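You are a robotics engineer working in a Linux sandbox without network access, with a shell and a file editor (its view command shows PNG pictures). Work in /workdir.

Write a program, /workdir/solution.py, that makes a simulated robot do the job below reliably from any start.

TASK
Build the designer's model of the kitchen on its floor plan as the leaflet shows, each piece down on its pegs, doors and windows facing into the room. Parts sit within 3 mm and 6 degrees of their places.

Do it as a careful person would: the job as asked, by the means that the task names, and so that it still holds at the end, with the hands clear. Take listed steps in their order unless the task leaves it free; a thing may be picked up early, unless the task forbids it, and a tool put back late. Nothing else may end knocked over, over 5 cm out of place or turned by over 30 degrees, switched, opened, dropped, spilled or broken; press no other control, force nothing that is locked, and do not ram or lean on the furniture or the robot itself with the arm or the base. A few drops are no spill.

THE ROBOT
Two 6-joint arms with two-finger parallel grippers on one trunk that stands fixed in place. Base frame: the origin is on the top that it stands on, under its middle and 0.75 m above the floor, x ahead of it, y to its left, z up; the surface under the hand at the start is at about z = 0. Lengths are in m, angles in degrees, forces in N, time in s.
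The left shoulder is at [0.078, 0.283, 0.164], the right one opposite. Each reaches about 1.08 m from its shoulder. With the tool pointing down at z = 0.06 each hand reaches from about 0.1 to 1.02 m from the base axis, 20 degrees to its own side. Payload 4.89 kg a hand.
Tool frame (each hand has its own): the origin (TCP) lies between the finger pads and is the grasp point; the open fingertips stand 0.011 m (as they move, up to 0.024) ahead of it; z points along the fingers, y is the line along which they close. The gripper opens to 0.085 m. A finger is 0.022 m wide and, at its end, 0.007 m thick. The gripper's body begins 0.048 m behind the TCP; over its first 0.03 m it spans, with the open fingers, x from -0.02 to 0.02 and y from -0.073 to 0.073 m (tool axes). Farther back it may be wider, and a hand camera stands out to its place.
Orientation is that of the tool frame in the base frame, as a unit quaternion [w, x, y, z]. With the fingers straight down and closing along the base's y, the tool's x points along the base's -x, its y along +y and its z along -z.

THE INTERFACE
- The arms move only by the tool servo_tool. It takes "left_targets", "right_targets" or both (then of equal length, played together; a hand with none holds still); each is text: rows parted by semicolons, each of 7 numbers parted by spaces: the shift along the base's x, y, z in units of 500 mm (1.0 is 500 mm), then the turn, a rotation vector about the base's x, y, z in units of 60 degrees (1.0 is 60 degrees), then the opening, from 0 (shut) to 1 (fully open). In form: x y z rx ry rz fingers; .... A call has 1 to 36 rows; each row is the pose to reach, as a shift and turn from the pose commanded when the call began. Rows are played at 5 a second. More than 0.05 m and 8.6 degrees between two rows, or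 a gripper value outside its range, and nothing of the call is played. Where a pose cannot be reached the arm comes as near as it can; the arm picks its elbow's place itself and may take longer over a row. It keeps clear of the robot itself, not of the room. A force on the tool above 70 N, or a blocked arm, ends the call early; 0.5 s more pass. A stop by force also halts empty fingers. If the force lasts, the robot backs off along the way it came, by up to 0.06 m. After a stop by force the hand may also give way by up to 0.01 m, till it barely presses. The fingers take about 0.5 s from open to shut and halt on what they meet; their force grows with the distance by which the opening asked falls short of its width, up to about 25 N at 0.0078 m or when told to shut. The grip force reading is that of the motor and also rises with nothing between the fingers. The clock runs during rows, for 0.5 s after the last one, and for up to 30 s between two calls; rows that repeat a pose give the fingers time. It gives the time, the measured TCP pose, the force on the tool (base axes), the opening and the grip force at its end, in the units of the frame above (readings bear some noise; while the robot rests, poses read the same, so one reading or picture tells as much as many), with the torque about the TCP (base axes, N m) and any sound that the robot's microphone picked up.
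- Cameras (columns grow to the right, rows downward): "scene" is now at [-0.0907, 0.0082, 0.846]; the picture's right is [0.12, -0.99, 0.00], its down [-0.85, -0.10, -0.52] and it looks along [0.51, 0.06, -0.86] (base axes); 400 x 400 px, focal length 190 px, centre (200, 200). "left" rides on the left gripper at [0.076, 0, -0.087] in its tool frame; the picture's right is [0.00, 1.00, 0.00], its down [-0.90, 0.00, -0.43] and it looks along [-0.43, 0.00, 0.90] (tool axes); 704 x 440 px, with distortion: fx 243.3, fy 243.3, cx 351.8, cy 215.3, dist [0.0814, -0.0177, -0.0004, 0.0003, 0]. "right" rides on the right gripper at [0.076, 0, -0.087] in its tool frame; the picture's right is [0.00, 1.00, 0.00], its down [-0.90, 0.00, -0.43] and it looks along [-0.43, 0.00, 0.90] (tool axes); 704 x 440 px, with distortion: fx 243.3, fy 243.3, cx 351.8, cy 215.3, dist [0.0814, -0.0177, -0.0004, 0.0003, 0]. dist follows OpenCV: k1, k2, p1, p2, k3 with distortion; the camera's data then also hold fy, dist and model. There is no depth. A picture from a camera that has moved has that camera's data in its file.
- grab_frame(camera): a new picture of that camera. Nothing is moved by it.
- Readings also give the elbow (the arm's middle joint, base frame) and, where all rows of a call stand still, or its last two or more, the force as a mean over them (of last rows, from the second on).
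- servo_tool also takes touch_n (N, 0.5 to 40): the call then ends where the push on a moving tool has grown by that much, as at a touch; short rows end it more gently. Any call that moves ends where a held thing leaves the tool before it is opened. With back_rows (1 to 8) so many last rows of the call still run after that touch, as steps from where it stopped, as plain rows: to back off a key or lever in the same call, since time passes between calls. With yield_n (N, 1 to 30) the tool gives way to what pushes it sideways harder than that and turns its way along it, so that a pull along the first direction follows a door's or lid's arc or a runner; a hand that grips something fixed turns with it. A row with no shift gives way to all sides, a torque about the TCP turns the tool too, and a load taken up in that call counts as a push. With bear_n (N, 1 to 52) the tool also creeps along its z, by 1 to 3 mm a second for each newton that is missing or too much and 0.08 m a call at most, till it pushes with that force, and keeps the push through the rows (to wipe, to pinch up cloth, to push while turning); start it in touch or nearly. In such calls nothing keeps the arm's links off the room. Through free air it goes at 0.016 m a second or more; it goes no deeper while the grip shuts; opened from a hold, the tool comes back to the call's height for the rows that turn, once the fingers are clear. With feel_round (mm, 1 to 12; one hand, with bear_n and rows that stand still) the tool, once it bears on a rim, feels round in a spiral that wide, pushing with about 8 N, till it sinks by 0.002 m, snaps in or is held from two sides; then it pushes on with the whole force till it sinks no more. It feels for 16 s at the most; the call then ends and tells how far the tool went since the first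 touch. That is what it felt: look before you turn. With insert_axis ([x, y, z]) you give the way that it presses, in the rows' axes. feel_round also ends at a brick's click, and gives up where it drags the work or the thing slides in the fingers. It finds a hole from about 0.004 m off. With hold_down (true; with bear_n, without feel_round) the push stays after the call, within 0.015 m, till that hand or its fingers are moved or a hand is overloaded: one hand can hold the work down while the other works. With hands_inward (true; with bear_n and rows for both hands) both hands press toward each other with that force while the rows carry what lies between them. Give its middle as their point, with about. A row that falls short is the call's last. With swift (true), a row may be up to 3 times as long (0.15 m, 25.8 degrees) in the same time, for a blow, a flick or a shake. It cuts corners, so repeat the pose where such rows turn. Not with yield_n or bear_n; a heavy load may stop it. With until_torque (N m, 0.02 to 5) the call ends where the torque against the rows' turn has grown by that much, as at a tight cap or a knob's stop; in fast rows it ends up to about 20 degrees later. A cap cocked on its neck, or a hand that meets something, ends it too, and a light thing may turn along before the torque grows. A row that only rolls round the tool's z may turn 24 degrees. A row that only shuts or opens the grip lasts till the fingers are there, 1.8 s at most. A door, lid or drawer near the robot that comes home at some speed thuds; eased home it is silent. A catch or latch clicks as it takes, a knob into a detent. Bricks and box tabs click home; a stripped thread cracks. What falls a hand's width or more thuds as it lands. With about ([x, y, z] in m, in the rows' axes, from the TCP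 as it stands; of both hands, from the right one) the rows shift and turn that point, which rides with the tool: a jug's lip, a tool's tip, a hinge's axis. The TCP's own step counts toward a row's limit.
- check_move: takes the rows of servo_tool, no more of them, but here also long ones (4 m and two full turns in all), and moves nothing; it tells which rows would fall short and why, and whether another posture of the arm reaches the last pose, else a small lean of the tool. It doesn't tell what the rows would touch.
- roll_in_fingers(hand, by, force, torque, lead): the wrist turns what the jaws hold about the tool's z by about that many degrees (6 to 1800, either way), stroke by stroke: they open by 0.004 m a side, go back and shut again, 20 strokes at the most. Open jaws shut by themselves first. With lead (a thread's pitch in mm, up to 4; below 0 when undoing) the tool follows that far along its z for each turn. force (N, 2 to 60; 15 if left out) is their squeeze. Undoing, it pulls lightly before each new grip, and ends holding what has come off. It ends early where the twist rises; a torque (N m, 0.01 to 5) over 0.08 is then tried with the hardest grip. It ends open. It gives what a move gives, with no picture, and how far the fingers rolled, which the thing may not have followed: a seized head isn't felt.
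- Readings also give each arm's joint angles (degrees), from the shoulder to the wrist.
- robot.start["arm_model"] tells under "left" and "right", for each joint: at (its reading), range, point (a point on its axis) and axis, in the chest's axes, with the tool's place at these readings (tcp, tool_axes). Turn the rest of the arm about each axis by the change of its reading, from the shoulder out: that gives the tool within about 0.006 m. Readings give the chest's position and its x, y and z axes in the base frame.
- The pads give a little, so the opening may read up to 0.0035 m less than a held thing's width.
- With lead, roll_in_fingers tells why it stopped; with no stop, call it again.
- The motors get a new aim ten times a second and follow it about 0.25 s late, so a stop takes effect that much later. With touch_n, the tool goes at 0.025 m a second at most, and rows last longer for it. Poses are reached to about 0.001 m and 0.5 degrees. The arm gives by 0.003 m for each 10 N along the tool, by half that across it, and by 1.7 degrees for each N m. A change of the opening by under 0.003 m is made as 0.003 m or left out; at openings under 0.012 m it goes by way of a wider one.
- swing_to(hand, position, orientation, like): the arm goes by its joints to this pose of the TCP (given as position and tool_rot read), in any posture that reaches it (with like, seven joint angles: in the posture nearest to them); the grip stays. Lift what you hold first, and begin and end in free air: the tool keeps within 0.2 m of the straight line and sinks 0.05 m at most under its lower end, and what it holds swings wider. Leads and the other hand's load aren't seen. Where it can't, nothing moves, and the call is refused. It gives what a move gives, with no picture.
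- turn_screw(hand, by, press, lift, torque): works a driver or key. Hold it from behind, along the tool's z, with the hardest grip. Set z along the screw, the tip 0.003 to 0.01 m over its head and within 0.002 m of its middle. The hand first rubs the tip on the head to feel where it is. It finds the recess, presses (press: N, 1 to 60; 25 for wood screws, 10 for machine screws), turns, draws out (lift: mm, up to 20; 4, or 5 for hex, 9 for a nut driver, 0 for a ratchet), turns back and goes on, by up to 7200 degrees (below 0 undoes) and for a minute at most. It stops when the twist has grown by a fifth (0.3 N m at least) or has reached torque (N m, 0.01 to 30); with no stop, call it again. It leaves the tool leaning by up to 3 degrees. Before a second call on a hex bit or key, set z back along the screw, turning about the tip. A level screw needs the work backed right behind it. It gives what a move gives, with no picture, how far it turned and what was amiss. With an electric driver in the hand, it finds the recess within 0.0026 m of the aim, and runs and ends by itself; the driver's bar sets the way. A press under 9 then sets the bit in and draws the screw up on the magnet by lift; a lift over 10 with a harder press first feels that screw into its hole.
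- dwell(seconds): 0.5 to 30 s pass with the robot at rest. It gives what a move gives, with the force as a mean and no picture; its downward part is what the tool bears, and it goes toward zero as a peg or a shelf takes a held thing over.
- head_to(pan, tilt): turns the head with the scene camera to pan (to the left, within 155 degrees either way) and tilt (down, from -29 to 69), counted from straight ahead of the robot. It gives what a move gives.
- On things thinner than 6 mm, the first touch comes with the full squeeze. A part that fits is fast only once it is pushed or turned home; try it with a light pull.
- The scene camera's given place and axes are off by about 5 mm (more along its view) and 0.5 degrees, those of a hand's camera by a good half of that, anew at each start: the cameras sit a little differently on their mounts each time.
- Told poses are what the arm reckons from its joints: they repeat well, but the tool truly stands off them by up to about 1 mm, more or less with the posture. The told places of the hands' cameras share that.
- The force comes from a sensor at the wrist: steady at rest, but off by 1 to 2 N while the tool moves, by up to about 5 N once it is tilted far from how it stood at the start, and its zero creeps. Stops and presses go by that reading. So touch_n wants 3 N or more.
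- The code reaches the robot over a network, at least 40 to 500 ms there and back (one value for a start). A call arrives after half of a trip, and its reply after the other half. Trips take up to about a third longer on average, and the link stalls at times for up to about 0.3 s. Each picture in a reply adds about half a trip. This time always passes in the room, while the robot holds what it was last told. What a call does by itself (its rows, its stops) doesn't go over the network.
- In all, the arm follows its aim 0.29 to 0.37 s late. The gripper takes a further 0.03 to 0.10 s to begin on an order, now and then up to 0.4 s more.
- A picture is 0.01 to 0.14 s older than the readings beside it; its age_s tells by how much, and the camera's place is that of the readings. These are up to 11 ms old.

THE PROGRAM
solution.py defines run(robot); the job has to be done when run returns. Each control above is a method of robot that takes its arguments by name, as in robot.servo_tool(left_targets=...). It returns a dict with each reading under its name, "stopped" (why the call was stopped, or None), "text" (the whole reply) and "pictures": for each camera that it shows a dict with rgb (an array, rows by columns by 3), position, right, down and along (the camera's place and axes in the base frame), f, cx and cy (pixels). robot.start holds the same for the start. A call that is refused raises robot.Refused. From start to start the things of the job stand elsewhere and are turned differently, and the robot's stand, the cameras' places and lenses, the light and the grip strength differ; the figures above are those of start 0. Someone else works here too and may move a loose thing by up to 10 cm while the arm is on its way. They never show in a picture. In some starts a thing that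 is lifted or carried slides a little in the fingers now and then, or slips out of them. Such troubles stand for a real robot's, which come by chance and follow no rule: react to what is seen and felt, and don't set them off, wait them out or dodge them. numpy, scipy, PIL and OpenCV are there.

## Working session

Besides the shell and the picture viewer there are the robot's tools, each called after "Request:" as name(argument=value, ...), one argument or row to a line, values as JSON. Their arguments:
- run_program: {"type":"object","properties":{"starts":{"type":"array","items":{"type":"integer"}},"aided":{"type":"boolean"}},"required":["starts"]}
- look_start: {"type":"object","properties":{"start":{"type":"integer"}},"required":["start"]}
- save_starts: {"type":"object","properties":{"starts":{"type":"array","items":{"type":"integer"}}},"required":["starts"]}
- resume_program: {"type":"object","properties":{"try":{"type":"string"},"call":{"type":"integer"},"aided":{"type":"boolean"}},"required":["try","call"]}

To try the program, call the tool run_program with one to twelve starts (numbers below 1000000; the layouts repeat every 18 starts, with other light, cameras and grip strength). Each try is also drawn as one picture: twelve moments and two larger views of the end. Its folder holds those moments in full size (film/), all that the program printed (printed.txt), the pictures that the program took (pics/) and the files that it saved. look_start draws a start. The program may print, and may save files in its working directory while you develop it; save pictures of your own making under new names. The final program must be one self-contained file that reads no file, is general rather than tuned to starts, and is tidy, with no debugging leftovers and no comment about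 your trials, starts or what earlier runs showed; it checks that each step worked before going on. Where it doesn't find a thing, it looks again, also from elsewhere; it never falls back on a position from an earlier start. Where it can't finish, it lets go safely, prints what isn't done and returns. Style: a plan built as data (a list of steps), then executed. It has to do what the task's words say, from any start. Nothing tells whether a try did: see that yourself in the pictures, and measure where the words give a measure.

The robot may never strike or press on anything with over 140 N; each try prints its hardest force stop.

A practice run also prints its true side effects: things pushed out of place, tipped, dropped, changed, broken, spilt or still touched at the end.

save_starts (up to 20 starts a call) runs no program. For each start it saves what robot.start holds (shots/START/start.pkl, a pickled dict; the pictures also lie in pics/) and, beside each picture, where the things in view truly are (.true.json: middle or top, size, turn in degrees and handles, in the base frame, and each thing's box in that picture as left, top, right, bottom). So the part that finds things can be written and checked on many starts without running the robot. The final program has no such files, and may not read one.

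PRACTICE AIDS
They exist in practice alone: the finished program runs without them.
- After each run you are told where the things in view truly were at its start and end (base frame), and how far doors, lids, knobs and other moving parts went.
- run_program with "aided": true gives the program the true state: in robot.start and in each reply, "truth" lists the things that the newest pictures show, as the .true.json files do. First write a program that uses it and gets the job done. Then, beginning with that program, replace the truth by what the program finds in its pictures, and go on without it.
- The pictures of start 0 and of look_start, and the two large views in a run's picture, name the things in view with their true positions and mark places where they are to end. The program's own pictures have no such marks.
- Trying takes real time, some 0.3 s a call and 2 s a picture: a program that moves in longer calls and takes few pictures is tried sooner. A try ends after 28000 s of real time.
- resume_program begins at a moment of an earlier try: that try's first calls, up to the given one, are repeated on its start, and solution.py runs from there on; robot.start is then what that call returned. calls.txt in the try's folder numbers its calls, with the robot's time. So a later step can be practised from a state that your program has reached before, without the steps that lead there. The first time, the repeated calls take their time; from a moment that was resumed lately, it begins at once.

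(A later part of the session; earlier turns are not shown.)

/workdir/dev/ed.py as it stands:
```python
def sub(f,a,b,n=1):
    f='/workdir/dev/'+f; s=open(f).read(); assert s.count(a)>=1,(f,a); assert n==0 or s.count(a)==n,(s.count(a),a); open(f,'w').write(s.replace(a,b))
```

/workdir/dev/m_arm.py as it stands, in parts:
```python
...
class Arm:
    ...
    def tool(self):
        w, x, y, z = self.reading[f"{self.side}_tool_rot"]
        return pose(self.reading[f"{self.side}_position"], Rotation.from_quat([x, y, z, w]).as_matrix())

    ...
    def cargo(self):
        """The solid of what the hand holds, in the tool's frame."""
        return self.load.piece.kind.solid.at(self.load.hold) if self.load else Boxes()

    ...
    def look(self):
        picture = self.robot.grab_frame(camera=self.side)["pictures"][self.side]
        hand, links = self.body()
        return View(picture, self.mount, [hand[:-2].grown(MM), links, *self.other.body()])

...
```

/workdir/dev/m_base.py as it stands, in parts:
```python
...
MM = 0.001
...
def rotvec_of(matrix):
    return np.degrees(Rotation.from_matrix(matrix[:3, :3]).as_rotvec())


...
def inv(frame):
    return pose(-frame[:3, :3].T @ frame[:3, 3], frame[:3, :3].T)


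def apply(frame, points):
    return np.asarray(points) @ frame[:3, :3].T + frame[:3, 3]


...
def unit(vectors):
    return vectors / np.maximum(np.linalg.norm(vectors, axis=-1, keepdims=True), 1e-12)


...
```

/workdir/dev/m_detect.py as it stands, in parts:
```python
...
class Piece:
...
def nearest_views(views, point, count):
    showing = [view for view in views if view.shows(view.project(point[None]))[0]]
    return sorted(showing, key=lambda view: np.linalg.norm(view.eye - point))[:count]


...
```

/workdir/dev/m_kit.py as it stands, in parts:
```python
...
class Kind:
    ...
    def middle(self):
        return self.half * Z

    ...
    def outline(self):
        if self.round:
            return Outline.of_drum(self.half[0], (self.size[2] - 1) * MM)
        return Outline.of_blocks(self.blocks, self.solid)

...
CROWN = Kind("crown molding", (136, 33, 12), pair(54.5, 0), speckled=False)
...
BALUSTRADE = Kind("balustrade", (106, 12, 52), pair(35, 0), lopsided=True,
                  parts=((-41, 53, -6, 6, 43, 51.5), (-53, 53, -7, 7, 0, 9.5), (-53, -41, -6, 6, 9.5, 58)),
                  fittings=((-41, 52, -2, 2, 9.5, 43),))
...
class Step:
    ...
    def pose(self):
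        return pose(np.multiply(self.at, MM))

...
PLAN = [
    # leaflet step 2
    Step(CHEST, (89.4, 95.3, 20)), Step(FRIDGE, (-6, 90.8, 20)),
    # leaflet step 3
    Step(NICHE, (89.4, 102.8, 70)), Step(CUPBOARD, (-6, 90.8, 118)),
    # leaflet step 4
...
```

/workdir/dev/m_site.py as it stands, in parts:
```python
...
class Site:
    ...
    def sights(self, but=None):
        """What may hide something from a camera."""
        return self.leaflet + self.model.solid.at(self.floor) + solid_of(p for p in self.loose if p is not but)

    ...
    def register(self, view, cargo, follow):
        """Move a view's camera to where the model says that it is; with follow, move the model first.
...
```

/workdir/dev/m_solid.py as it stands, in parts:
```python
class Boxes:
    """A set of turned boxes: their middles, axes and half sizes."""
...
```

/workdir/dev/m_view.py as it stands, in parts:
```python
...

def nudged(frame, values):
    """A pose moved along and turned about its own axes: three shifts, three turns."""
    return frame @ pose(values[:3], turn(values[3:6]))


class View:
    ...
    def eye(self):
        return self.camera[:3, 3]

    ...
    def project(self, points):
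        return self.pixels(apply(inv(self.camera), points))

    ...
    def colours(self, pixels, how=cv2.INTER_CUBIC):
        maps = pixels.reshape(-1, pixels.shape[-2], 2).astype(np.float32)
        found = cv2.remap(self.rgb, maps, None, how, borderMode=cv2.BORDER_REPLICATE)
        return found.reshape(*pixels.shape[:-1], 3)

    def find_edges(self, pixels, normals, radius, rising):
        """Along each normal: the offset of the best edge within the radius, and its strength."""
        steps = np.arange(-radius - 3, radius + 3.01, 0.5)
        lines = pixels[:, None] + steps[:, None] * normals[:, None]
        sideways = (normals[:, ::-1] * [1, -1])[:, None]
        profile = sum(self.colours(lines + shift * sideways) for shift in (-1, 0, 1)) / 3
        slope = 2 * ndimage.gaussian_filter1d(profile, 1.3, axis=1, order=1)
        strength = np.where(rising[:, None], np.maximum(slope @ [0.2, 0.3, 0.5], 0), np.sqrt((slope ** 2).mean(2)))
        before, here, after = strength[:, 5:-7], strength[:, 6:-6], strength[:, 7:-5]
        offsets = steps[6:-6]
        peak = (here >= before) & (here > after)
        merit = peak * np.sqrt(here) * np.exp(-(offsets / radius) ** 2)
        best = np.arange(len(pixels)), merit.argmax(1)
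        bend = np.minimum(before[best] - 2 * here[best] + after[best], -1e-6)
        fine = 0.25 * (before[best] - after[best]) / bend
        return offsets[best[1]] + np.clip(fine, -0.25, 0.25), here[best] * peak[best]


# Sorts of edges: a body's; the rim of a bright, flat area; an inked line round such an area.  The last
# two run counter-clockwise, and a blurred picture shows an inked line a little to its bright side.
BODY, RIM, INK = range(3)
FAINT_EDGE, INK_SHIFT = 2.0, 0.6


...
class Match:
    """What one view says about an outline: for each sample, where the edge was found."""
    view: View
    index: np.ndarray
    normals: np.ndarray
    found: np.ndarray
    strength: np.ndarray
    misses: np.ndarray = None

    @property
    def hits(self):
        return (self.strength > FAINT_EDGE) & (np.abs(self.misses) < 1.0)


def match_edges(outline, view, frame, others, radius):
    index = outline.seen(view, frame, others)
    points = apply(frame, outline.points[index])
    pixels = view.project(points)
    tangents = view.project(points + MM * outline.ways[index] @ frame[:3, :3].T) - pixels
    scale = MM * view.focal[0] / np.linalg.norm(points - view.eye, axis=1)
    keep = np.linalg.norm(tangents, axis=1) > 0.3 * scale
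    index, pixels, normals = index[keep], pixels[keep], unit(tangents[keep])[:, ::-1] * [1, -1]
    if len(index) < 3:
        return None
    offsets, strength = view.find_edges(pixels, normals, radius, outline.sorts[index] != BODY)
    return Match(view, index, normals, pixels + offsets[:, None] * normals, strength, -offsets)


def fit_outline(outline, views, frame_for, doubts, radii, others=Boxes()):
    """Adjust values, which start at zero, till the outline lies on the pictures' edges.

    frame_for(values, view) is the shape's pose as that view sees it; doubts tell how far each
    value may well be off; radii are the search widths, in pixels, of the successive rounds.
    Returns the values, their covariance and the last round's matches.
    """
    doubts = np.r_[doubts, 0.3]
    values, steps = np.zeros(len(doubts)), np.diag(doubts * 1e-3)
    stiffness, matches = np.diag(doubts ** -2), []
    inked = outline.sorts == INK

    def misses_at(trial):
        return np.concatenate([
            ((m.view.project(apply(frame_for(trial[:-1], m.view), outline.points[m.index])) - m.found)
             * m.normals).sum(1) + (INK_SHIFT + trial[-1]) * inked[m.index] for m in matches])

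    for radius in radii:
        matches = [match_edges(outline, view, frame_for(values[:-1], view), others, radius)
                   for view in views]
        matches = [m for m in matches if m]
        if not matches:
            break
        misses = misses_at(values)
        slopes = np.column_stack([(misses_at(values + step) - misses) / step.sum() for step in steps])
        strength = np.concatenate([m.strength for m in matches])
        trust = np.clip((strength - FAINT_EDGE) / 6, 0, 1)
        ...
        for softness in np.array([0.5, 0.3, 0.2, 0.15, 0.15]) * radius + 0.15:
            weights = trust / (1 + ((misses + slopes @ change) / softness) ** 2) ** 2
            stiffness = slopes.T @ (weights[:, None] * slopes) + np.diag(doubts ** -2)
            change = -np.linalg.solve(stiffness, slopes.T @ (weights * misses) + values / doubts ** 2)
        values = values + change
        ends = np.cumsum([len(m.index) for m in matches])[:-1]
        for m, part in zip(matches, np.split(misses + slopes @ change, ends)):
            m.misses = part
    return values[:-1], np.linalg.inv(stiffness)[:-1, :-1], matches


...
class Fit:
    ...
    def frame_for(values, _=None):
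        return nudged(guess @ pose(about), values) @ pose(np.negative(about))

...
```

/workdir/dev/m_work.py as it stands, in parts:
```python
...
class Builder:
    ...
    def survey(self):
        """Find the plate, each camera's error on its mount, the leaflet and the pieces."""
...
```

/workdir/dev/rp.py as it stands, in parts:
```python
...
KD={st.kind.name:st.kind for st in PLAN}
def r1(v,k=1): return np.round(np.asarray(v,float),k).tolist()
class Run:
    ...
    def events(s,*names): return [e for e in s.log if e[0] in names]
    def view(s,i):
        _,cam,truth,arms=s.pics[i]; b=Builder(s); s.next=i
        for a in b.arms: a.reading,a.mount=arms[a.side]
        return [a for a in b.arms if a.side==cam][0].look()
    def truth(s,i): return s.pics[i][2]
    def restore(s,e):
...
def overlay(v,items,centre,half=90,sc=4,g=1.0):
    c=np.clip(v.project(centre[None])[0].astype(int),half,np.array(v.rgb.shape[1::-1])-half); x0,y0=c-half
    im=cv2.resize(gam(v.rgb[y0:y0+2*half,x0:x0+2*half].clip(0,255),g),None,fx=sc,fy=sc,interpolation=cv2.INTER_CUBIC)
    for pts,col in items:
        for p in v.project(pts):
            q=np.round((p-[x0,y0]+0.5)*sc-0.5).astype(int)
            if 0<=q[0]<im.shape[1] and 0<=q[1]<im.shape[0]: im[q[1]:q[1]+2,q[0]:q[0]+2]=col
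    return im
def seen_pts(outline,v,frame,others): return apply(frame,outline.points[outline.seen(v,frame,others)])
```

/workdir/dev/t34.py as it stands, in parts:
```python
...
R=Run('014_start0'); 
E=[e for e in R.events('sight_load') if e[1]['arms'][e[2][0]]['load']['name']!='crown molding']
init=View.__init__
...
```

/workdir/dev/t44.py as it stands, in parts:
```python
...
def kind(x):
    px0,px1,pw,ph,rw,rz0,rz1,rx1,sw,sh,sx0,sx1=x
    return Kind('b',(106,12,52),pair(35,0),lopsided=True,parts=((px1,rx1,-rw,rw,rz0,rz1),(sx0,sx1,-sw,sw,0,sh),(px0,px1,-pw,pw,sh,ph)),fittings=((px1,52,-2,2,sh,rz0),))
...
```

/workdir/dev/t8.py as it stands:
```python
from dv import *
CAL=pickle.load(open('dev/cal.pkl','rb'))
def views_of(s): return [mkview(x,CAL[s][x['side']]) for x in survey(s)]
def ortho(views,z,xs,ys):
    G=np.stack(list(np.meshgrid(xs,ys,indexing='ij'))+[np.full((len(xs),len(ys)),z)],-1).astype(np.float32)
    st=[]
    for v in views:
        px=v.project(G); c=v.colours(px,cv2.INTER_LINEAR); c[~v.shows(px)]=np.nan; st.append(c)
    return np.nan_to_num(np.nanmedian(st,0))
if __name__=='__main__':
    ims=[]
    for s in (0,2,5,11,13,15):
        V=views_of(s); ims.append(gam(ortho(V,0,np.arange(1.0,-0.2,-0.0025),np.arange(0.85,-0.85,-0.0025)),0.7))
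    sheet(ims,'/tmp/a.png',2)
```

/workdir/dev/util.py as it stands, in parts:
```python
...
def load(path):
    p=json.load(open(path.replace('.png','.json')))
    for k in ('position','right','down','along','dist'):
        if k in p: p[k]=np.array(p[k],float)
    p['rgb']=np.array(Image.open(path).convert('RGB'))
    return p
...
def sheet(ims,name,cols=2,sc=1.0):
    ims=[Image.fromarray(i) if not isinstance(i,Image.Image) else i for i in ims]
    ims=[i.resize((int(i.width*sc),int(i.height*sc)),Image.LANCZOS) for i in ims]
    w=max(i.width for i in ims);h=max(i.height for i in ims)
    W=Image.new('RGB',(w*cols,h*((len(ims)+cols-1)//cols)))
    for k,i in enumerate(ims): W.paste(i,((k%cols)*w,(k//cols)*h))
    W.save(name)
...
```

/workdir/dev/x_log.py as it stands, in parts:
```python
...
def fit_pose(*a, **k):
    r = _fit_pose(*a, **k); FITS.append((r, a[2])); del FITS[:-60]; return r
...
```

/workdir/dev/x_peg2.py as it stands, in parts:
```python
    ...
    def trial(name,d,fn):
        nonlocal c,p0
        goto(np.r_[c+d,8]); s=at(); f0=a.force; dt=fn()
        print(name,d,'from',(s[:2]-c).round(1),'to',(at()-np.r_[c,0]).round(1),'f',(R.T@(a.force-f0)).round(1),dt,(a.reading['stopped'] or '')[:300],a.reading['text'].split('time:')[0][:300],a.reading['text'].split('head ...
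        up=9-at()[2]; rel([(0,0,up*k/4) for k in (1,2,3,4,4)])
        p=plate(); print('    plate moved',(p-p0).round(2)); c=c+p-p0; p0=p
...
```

```bash
cd /workdir; cat > dev/t46.py <<'E'
from rp import *
from t8 import CAL,views_of
r=Run('014_start0'); ims=[]
for e in r.events('confirm'):
    if 'crown molding' in e[2]:
        b=r.restore(e); p=[q for q in b.site.loose if q.kind is CROWN][0]; v=r.view(e[1]['pic']); o=b.site.sights(p)
        f=fit_pose(CROWN.outline,[v],p.pose,(2*MM,2*MM,MM,.2,.2,2),(4,2.5,1.5),o,CROWN.middle); m=match_edges(CROWN.outline,v,f.pose,o,1.5)
        P=apply(f.pose,CROWN.outline.points[m.index])
        ims.append(overlay(v,[(P[m.hits],(0,255,0)),(P[~m.hits],(255,0,0))],p.middle,100,3,1))
ims=ims[:4]
for s,name,at in ((14,'microwave',(-.08,.08)),(5,'crown molding',(.73,.08)),(11,'hutch wall',(.47,.66)),(6,'knee wall',(.49,-.28))):
    L,D=pickle.load(open(f'dev/det{s}.pkl','rb')); p=min([Piece(KD[n],q) for n,q,_ in D if n==name],key=lambda p:np.linalg.norm(p.middle[:2]-at))
    v=nearest_views(views_of(s),p.middle,1)[0]; ims.append(overlay(v,[(seen_pts(p.kind.outline,v,p.pose,Boxes()),(255,0,0))],p.middle,100,3,0.6))
sheet(ims,'/tmp/a.png',4,0.75)
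E
python dev/t46.py
```

```text
(no output)
```

View /tmp/a.png

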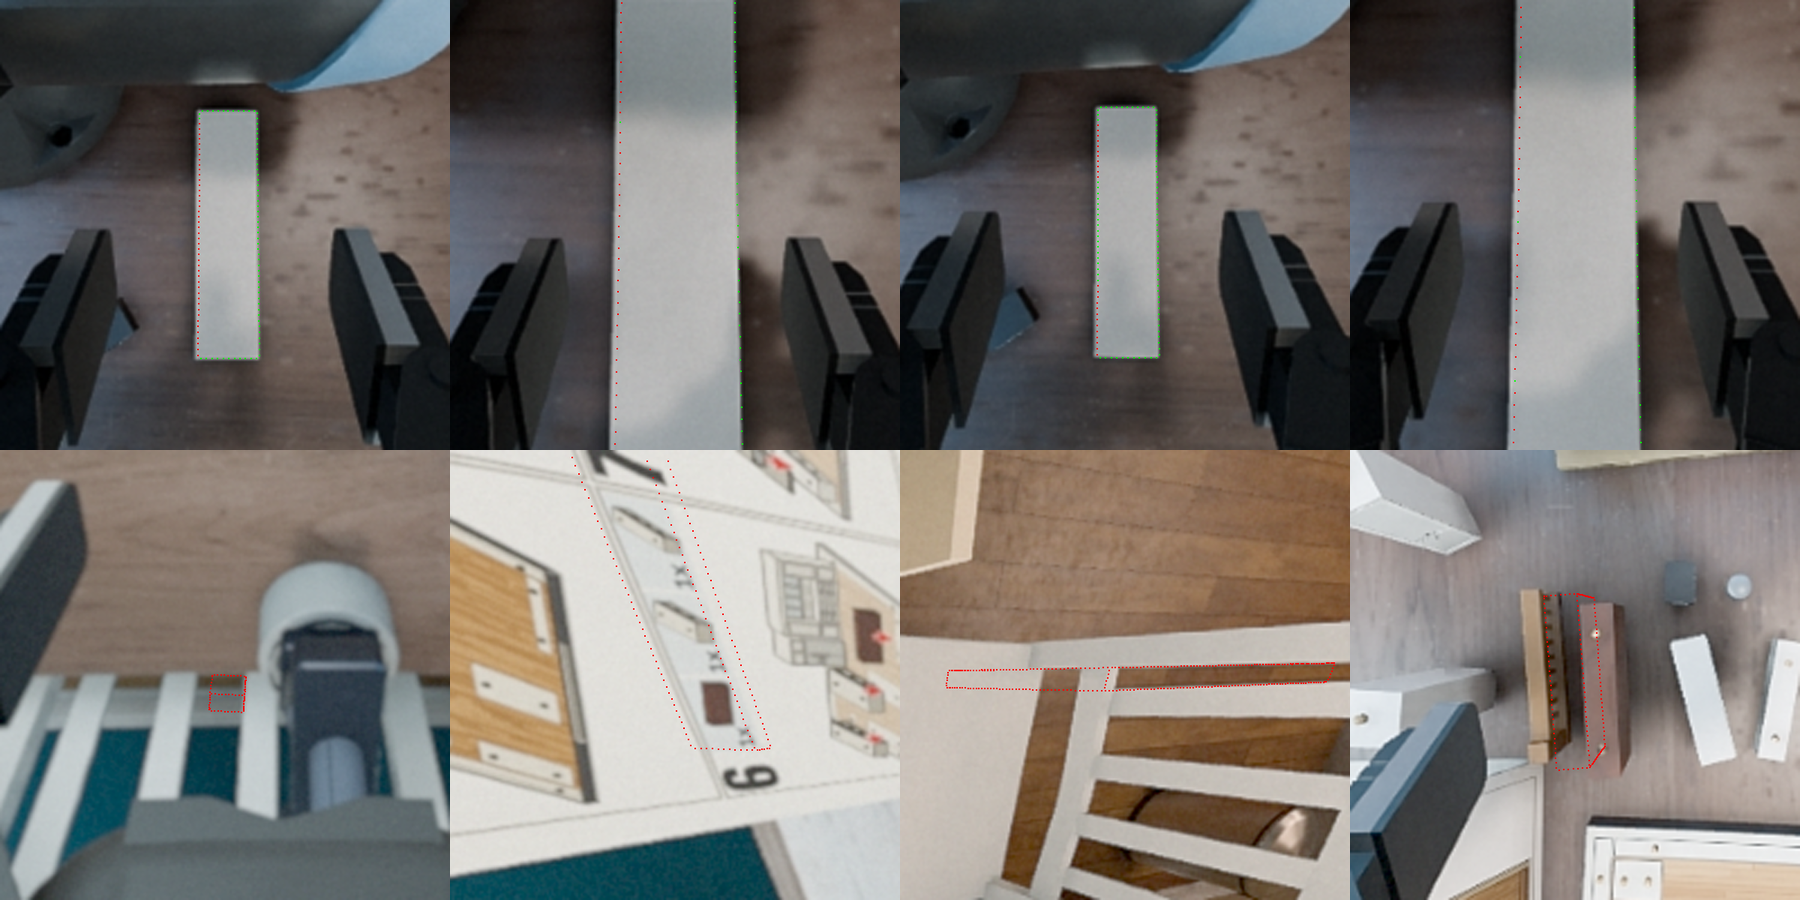

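```bash
cd /workdir; cat > dev/t47.py <<'E'
from rp import *
from t8 import CAL,views_of
import dataclasses
S={}
for s in range(18):
    for k,t in truth(survey(s)).items(): S.setdefault(k[0],t)
for k,t in S.items(): print(k,{a:(r1(np.array(b)*1000) if a=='size' else b) for a,b in t.items() if a in ('size',)}, KD[k].size if k in KD else '')
print(S['crown molding'])
r=Run('014_start0'); b=r.restore(r.events('confirm')[0]); 
E
python dev/t47.py
```

```text
floor {'size': [356.0, 262.0, 26.0]} 
drawer chest {'size': [79.0, 33.0, 56.0]} (79, 33, 50)
beadboard niche {'size': [79.0, 18.0, 33.0]} (79, 18, 27)
china cupboard {'size': [79.0, 22.0, 47.0]} (79, 22, 47)
pantry {'size': [27.0, 33.0, 131.0]} (27, 33, 125)
crown molding {'size': [136.0, 33.0, 12.0]} (136, 33, 12)
fridge {'size': [50.0, 42.0, 104.0]} (50, 42, 98)
fridge cupboard {'size': [50.0, 42.0, 32.0]} (50, 42, 32)
island base {'size': [48.0, 118.0, 49.0]} (48, 118, 43)
island top {'size': [55.0, 126.0, 10.0]} (55, 126, 10)
sink unit {'size': [32.0, 133.0, 47.0]} (32, 133, 41)
sink counter {'size': [34.0, 135.0, 24.0]} (34, 135, 10)
microwave {'size': [20.0, 28.0, 17.0]} (20, 28, 17)
hutch wall {'size': [224.0, 12.0, 140.0]} (224, 12, 140)
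arch {'size': [116.0, 12.0, 140.0]} (116, 12, 140)
pedal bin {'size': [16.0, 16.0, 23.0]} (16, 16, 23)
patio door wall {'size': [12.0, 236.0, 125.0]} (12, 236, 125)
window wall {'size': [12.0, 236.0, 110.0]} (12, 236, 110)
knee wall {'size': [106.0, 20.0, 64.0]} (106, 20, 58)
{'name': 'model crown molding', 'centre': [0.156, -0.282, 0.006], 'size': [0.136, 0.033, 0.012], 'yaw': 1.0, 'tilt': 0, 'foot_top_z': [0.0, 0.012]}
```

```bash
cd /workdir; cat > dev/t48.py <<'E'
from rp import *
from t8 import CAL,views_of
def stats(items,tag):
    A=[]
    for kind,fr,v,o in items:
        m=match_edges(kind.outline,v,fr,o,3)
        if not m: continue
        L=[v.colours((m.found+s*m.normals)[None])[0].mean(1).clip(3,255) for s in (-2.5,2.5)]
        c=np.log(L[1]/L[0]); ok=m.strength>4
        A.append(np.c_[np.abs(c),(m.misses*np.sign(c)),np.maximum(*L),np.abs(L[1]-L[0])][ok])   # >0: found toward the dark side
    A=np.vstack(A); bins=[0,.1,.2,.35,.5,.75,1,1.5,4]
    print(tag,' '.join('%.2f(%d)'%(np.median(A[k,1]),k.sum()) if (k:=(A[:,0]>a)&(A[:,0]<=b)).sum()>20 else '-' for a,b in zip(bins,bins[1:])))
for s in (0,3,5,8,12,14,16,17):
    V=views_of(s); site=Site(CAL[s]['F'],CAL[s]['B'],V); L,D=pickle.load(open(f'dev/det{s}.pkl','rb')); site.loose=[Piece(KD[n],p,sh) for n,p,sh in L]
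    stats([(p.kind,p.pose,v,site.sights(p)) for p in site.loose if p.kind is not BALUSTRADE for v in nearest_views(V,p.middle,5)],s)
r=Run('014_start0'); it=[]
for e in r.events('confirm'):
    b=r.restore(e); v=r.view(e[1]['pic']); p=min([q for q in b.site.loose if q.kind.name in e[2]],key=lambda q:np.linalg.norm(q.middle-b.by[e[2][0]].tool[:3,3])); o=b.site.sights(p)
    f=fit_pose(p.kind.outline,[v],p.pose,(2*MM,2*MM,.01*MM,.01,.01,2),(4,3,3),o,p.kind.middle); it.append((p.kind,f.pose,v,o))
stats(it,'close')
for k,f,v,o in it[-2:]:
    px=v.project(apply(f,[(0,0.0165,0.012),(0,-0.0165,0.012)])); n=unit(px[1]-px[0])
    for q in px: print(v.colours((q+np.arange(-5,5.1,1)[:,None]*n)[None])[0].mean(1).round())
E
python dev/t48.py
```

```text
0 -0.06(954) -0.03(1249) -0.07(1851) 0.07(1862) 0.07(2952) 0.12(2431) 0.23(1861) 0.46(1245)
3 -0.03(817) 0.01(1062) 0.03(1739) 0.12(1758) 0.13(3038) 0.21(2462) 0.27(2242) 0.32(1044)
5 -0.02(871) 0.05(1215) 0.03(1923) 0.10(1928) 0.12(2664) 0.10(1757) 0.24(1876) 0.29(890)
8 0.01(1189) -0.02(1306) 0.04(1952) 0.04(1709) 0.05(2495) 0.15(2182) 0.12(1843) 0.07(1245)
12 -0.01(918) -0.09(1173) 0.01(1752) 0.09(1879) 0.09(2767) 0.21(2228) 0.24(2221) 0.29(1254)
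14 0.11(532) 0.03(1099) 0.08(2044) 0.12(1753) 0.20(2761) 0.34(2342) 0.36(2004) 0.58(867)
16 0.05(925) -0.02(1194) 0.03(1711) 0.09(1446) 0.09(2361) 0.20(2606) 0.21(1992) 0.08(805)
17 0.03(1023) 0.06(1238) -0.03(1826) 0.09(1599) 0.09(2887) 0.14(2203) 0.26(2067) 0.22(1365)
close -0.29(39) -0.08(70) 0.13(141) 0.18(214) 0.29(378) 0.39(309) 0.49(291) 0.28(165)
[112. 109. 107. 102. 109. 149. 183. 179. 177. 176. 176.]
[176. 175. 174. 174. 178. 183. 108.  71.  72.  78.  80.]
[ 54.  52.  51.  48.  59. 119. 183. 189. 188. 189. 188.]
[178. 177. 178. 176. 175. 177. 176. 142.  70.  59.  65.]
```

```bash
cd /workdir; cd dev; python - <<'E'
from ed import sub
sub('m_view.py','''        return offsets[best[1]] + np.clip(fine, -0.25, 0.25), here[best] * peak[best]''','''        level = np.log(np.maximum(profile.mean(2), 3))
        contrast = level[best[0], best[1] + 11] - level[best[0], best[1] + 1]
        return (offsets[best[1]] + np.clip(fine, -0.25, 0.25) + BLEED * np.clip(contrast, -1.3, 1.3),
                here[best] * peak[best])''')
sub('m_view.py','''def nudged(''','''BLEED = 0.3  # how many pixels a bright area spreads into a dark one, for each unit of log contrast


def nudged(''')
E
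cd ..; cat > dev/t49.py <<'E'
from rp import *
r=Run('014_start0')
def lsq(kind,v,fr,o,free):
    x=np.zeros(6)
    for it in range(3):
        m=match_edges(kind.outline,v,nudged(fr,x),o,3); P=kind.outline.points[m.index]
        res=lambda x:((v.project(apply(nudged(fr,x),P))-m.found)*m.normals).sum(1)
        r0=res(x); J=np.stack([(res(x+np.eye(6)[k]*1e-5)-r0)/1e-5 for k in free],1); w=np.clip((m.strength-3)/6,0,1)/(1+(r0/1.5)**2)
        x[free]-=np.linalg.lstsq(J*w[:,None],r0*w,rcond=None)[0]
    return x,np.sqrt((w*r0**2).sum()/w.sum())
for e in r.events('confirm'):
    b=r.restore(e); v=r.view(e[1]['pic']); a=b.by[e[2][0]]; p=min([q for q in b.site.loose if q.kind.name in e[2]],key=lambda q:np.linalg.norm(q.middle-a.tool[:3,3])); o=b.site.sights(p)
    x,rms=lsq(p.kind,v,p.pose,o,[0,1,2,5]); x0,rms0=lsq(p.kind,v,p.pose,o,[0,1,5])
    print(e[2],'d %.0f'%(np.linalg.norm(v.eye-p.middle)/MM),r1(x[:3]/MM),'rms %.2f %.2f'%(rms,rms0),'z0 %.1f'%(p.pose[2,3]/MM))
print({a.side:r1(a.mount*[1e3,1e3,1e3,1,1,1],2) for a in b.arms})
E
python dev/t49.py
```

```text
['right', 'drawer chest'] d 278 [-0.3, -0.3, 1.1] rms 0.21 0.23 z0 0.0
['right', 'drawer chest'] d 171 [-0.4, -0.3, 1.6] rms 0.21 0.48 z0 0.0
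['left', 'fridge'] d 260 [1.4, 0.6, 2.1] rms 0.39 0.49 z0 -0.0
['left', 'fridge'] d 199 [1.4, 1.1, 1.1] rms 0.48 0.55 z0 -0.0
['right', 'beadboard niche'] d 290 [0.2, -0.4, -0.2] rms 0.25 0.25 z0 0.0
['right', 'beadboard niche'] d 163 [-0.7, -0.2, 1.6] rms 0.18 0.34 z0 0.0
['left', 'fridge cupboard'] d 292 [0.4, -0.9, 1.7] rms 0.22 0.26 z0 0.0
['left', 'fridge cupboard'] d 162 [0.3, -0.7, 0.9] rms 0.20 0.32 z0 0.0
['right', 'pantry'] d 242 [0.2, -0.1, 1.5] rms 0.25 0.30 z0 0.0
['right', 'pantry'] d 207 [0.2, 0.1, 1.7] rms 0.32 0.43 z0 0.0
['right', 'china cupboard'] d 280 [0.3, -1.5, 0.8] rms 0.28 0.29 z0 0.0
['right', 'china cupboard'] d 170 [-0.4, -1.4, 1.9] rms 0.37 0.59 z0 0.0
['right', 'pantry'] d 206 [-0.3, -0.8, 1.5] rms 0.36 0.45 z0 0.0
['right', 'crown molding'] d 314 [1.3, -0.5, 2.5] rms 0.28 0.35 z0 0.0
['right', 'crown molding'] d 160 [3.6, -0.5, 5.6] rms 0.10 0.96 z0 0.0
['right', 'crown molding'] d 313 [0.4, -1.0, 1.1] rms 0.27 0.29 z0 0.9
['right', 'crown molding'] d 160 [2.2, -0.9, 4.3] rms 0.12 0.74 z0 0.9
{'right': [0.37, 1.11, 3.66, 0.04, 0.14, 0.2], 'left': [-1.3, -0.2, 0.03, -0.1, 0.16, -0.36]}
```

```bash
cd /workdir/dev; python - <<'E'
from ed import sub
sub('m_view.py','''        contrast = level[best[0], best[1] + 11] - level[best[0], best[1] + 1]
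        return (offsets[best[1]] + np.clip(fine, -0.25, 0.25) + BLEED * np.clip(contrast, -1.3, 1.3),
                here[best] * peak[best])''','''        contrast = np.clip(level[best[0], best[1] + 11] - level[best[0], best[1] + 1], -1.3, 1.3)
        return offsets[best[1]] + np.clip(fine, -0.25, 0.25), here[best] * peak[best], contrast''')
sub('m_view.py','''BLEED = 0.3  # how many pixels a bright area spreads into a dark one, for each unit of log contrast


''','')
sub('m_view.py','the offset of the best edge within the radius, and its strength.','the offset of the best edge within the radius, its strength and its log contrast.')
sub('m_view.py','''# Sorts of edges: a body's; the rim of a bright, flat area; an inked line round such an area.  The last
# two run counter-clockwise, and a blurred picture shows an inked line a little to its bright side.
BODY, RIM, INK = range(3)
FAINT_EDGE, INK_SHIFT = 2.0, 0.6''','''# Sorts of edges: a body's; the rim of a bright, flat area; an inked line round such an area.  The last
# two run counter-clockwise.  In a blurred picture an inked line shows some pixels to its bright side,
# and any other edge some to its dark side for each unit of log contrast.
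BODY, RIM, INK = range(3)
FAINT_EDGE, BLUR_SHIFTS, BLUR_DOUBTS = 2.0, np.array([0.6, 0.3]), (0.3, 0.15)''')
sub('m_view.py','''    strength: np.ndarray
    misses: np.ndarray = None
''','''    strength: np.ndarray
    blur: np.ndarray         # how each of the two blur shifts bears on each sample
    misses: np.ndarray
''')
sub('m_view.py','''    offsets, strength = view.find_edges(pixels, normals, radius, outline.sorts[index] != BODY)
    return Match(view, index, normals, pixels + offsets[:, None] * normals, strength, -offsets)''','''    offsets, strength, contrast = view.find_edges(pixels, normals, radius, outline.sorts[index] != BODY)
    inked = outline.sorts[index] == INK
    blur = np.column_stack([inked, -contrast * ~inked])
    return Match(view, index, normals, pixels + offsets[:, None] * normals, strength, blur, blur @ BLUR_SHIFTS - offsets)''')
sub('m_view.py','''    doubts = np.r_[doubts, 0.3]''','''    doubts = np.r_[doubts, BLUR_DOUBTS]''')
sub('m_view.py','''    inked = outline.sorts == INK

''','''
''')
sub('m_view.py','''frame_for(trial[:-1], m.view), outline.points[m.index])) - m.found)
             * m.normals).sum(1) + (INK_SHIFT + trial[-1]) * inked[m.index] for m in matches])''','''frame_for(trial[:-2], m.view), outline.points[m.index])) - m.found)
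             * m.normals).sum(1) + m.blur @ (BLUR_SHIFTS + trial[-2:]) for m in matches])''')
sub('m_view.py','frame_for(values[:-1], view)','frame_for(values[:-2], view)')
sub('m_view.py','return values[:-1], np.linalg.inv(stiffness)[:-1, :-1], matches','return values[:-2], np.linalg.inv(stiffness)[:-2, :-2], matches')
E
cd ..; cat > dev/t50.py <<'E'
from rp import *
r=Run('014_start0')
def variant(b,a,views,tool,doubts,radii):
    ld=a.load; across=np.abs(ld.hold[1,:3])>0.7
    d=np.r_[np.where(across,doubts[0],doubts[1])*MM,np.where(across,doubts[3],doubts[4])]; d[2]=doubts[2]*MM
    nominal=inv(ld.transfer.grip.tool)
    f=fit_pose(ld.piece.kind.outline,views,tool@nominal,d,radii,b.site.sights(),ld.transfer.grip.contact)
    c=pose(ld.transfer.grip.contact); sl=inv(tool@nominal@c)@f.pose@c
    return f,'%.2f %s %s'%(f.share,r1(sl[:3,3]/MM),r1(rotvec_of(sl)))
seen={}
for e in r.events('sight_load'):
    b=r.restore(e); a=b.by[e[2][0]]; k=a.load.piece.kind; seen[k]=seen.get(k,0)+1
    if k is CROWN and seen[k]>4: break
    v=a.look(); tool=b.site.register(v,a.cargo.at(a.tool),True)@a.tool
    st=PLAN[len(b.site.built)]
    out=[]
    for D,R in (((1,2,2,2,.4),(7,4,2.5,1.5,1.5)),((.5,1,.3,.2,.2),(4,3,2,1.5))):
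        f,s=variant(b,a,[v],tool,D,R); d=inv(b.site.floor@st.pose)@f.pose; out.append(s+' at %s'%r1(d[:3,3]/MM))
    print(k.name[:7],' | '.join(out).replace(', ',' '))
E
python dev/t50.py
```

```text
drawer  1.00 [-0.9 -0.5 1.5] [-0.0 -0.2 0.1] at [-1.3 0.9 17.0] | 0.71 [-0.4 -0.3 0.0] [-0.0 0.0 0.0] at [-0.9 1.1 15.5]
drawer  0.96 [-0.8 -0.8 1.6] [-0.1 -0.1 0.1] at [0.3 0.0 8.0] | 0.66 [-0.2 -0.5 -0.0] [-0.0 0.0 0.0] at [0.9 0.4 6.4]
drawer  0.99 [-0.5 -0.5 1.1] [-0.1 -0.0 0.0] at [0.5 0.6 0.7] | 0.55 [-0.0 -0.3 0.0] [-0.0 -0.0 0.0] at [1.0 0.8 -0.4]
fridge 0.96 [-0.2 1.2 1.1] [-0.2 0.0 0.1] at [-0.4 0.6 16.8] | 0.77 [-0.1 1.3 0.1] [-0.1 0.0 0.0] at [-0.3 1.0 15.8]
fridge 0.97 [0.2 1.1 0.9] [-0.2 -0.0 0.1] at [0.4 -0.0 7.7] | 0.77 [0.2 1.2 0.1] [-0.1 -0.0 0.0] at [0.4 0.3 6.9]
fridge 0.97 [-0.3 0.8 1.2] [-0.1 -0.0 0.1] at [0.3 -0.6 0.6] | 0.87 [-0.0 1.4 0.2] [-0.0 -0.0 0.0] at [0.5 0.1 -0.4]
beadboa 0.98 [0.2 -0.6 1.4] [0.0 0.1 0.1] at [0.5 2.2 17.2] | 0.93 [0.7 -0.5 0.1] [0.0 0.0 0.1] at [0.9 2.2 15.9]
beadboa 1.00 [0.2 -0.5 1.5] [0.0 0.0 0.0] at [-0.3 0.1 8.0] | 0.98 [0.6 -0.5 0.1] [0.0 0.0 0.0] at [0.2 0.2 6.6]
beadboa 1.00 [0.4 -0.8 0.8] [-0.0 -0.3 0.1] at [0.8 0.2 0.7] | 0.94 [0.6 -0.6 0.0] [0.0 0.0 0.1] at [0.9 0.3 -0.1]
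fridge  1.00 [0.0 -1.2 0.8] [0.2 -0.1 0.2] at [0.2 -2.3 16.5] | 0.98 [0.0 -0.7 0.1] [0.0 0.0 -0.0] at [0.1 -1.8 15.9]
fridge  0.98 [0.2 -0.9 0.6] [0.1 -0.2 0.2] at [-0.4 0.6 7.9] | 0.96 [0.2 -0.5 0.1] [0.0 -0.0 0.0] at [-0.4 0.9 7.4]
fridge  1.00 [-0.1 -0.9 0.7] [-0.1 -0.2 0.2] at [0.1 0.6 0.4] | 0.91 [0.1 -0.3 0.0] [0.0 -0.0 0.0] at [0.2 1.3 -0.2]
pantry 0.90 [-0.4 -0.8 0.3] [-0.3 0.2 0.0] at [8.4 -8.6 92.4] | 0.89 [-0.3 -0.8 0.1] [-0.1 0.1 0.0] at [8.7 -8.4 92.2]
pantry 1.00 [0.1 0.0 -0.2] [0.0 0.4 -0.0] at [0.0 2.1 7.7] | 1.00 [0.0 0.0 -0.0] [0.0 0.0 -0.0] at [0.6 2.1 7.9]
pantry 1.00 [0.4 0.0 -0.4] [-0.0 1.1 0.0] at [-0.8 1.4 1.7] | 0.56 [-0.1 0.0 -0.0] [-0.0 0.0 0.0] at [0.8 1.4 2.1]
pantry 1.00 [0.5 0.0 -0.3] [-0.0 1.2 0.0] at [0.4 0.8 8.5] | 0.56 [0.1 -0.0 0.0] [0.0 0.0 -0.0] at [2.3 0.8 8.8]
pantry 1.00 [0.1 -0.0 0.1] [0.0 -0.0 -0.0] at [1.2 1.6 1.9] | 1.00 [0.1 -0.0 0.0] [0.0 -0.0 -0.0] at [1.3 1.6 1.9]
china c 0.77 [0.0 -0.4 1.7] [-0.1 -0.1 0.1] at [9.5 -0.4 17.6] | 0.63 [0.6 -0.1 0.0] [0.0 0.0 0.0] at [10.0 -0.1 16.0]
china c 0.62 [0.3 0.2 1.0] [-0.0 -0.7 -0.0] at [0.7 1.5 7.3] | 0.52 [0.3 0.2 0.0] [-0.0 0.0 -0.0] at [0.4 1.5 6.4]
china c 0.88 [0.3 -0.4 0.8] [0.0 -0.5 0.1] at [0.4 -0.6 0.2] | 0.71 [0.4 -0.3 0.0] [0.0 0.0 0.0] at [0.1 -0.5 -0.6]
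pantry 0.96 [0.1 -0.4 1.2] [0.1 0.7 -0.0] at [8.4 -0.6 17.0] | 0.86 [0.3 -0.4 0.1] [-0.1 0.0 0.0] at [9.9 -0.9 15.8]
pantry 0.97 [0.1 -0.9 1.1] [-0.0 0.8 0.0] at [0.7 -1.3 7.2] | 0.97 [1.1 -1.0 0.2] [-0.1 0.1 0.0] at [3.2 -1.6 6.3]
pantry 0.97 [-1.1 -0.9 1.9] [-0.2 -1.3 0.0] at [3.1 -0.9 1.0] | 0.81 [-0.4 -0.7 0.0] [-0.1 0.0 0.0] at [1.4 -0.6 -0.9]
crown m 0.60 [0.3 -0.1 -0.2] [0.0 0.6 -0.2] at [-0.2 -0.4 15.6] | 0.62 [0.2 0.1 -0.0] [0.0 0.0 -0.0] at [-0.3 -0.2 15.8]
crown m 0.67 [1.3 -0.7 1.3] [0.0 0.9 0.1] at [0.8 -1.2 9.1] | 0.49 [0.1 -0.3 -0.0] [0.0 -0.0 -0.0] at [-0.2 -0.8 7.7]
crown m 0.74 [0.2 -0.9 4.1] [-0.0 2.6 -0.1] at [0.1 -0.9 8.0] | 0.39 [0.0 0.0 0.0] [-0.0 0.0 -0.0] at [0.3 0.1 3.6]
crown m 0.68 [1.5 -0.6 1.8] [0.0 1.4 0.2] at [1.6 -1.5 11.2] | 0.62 [-0.1 -0.3 -0.0] [0.0 0.0 0.0] at [0.2 -1.2 9.3]
```

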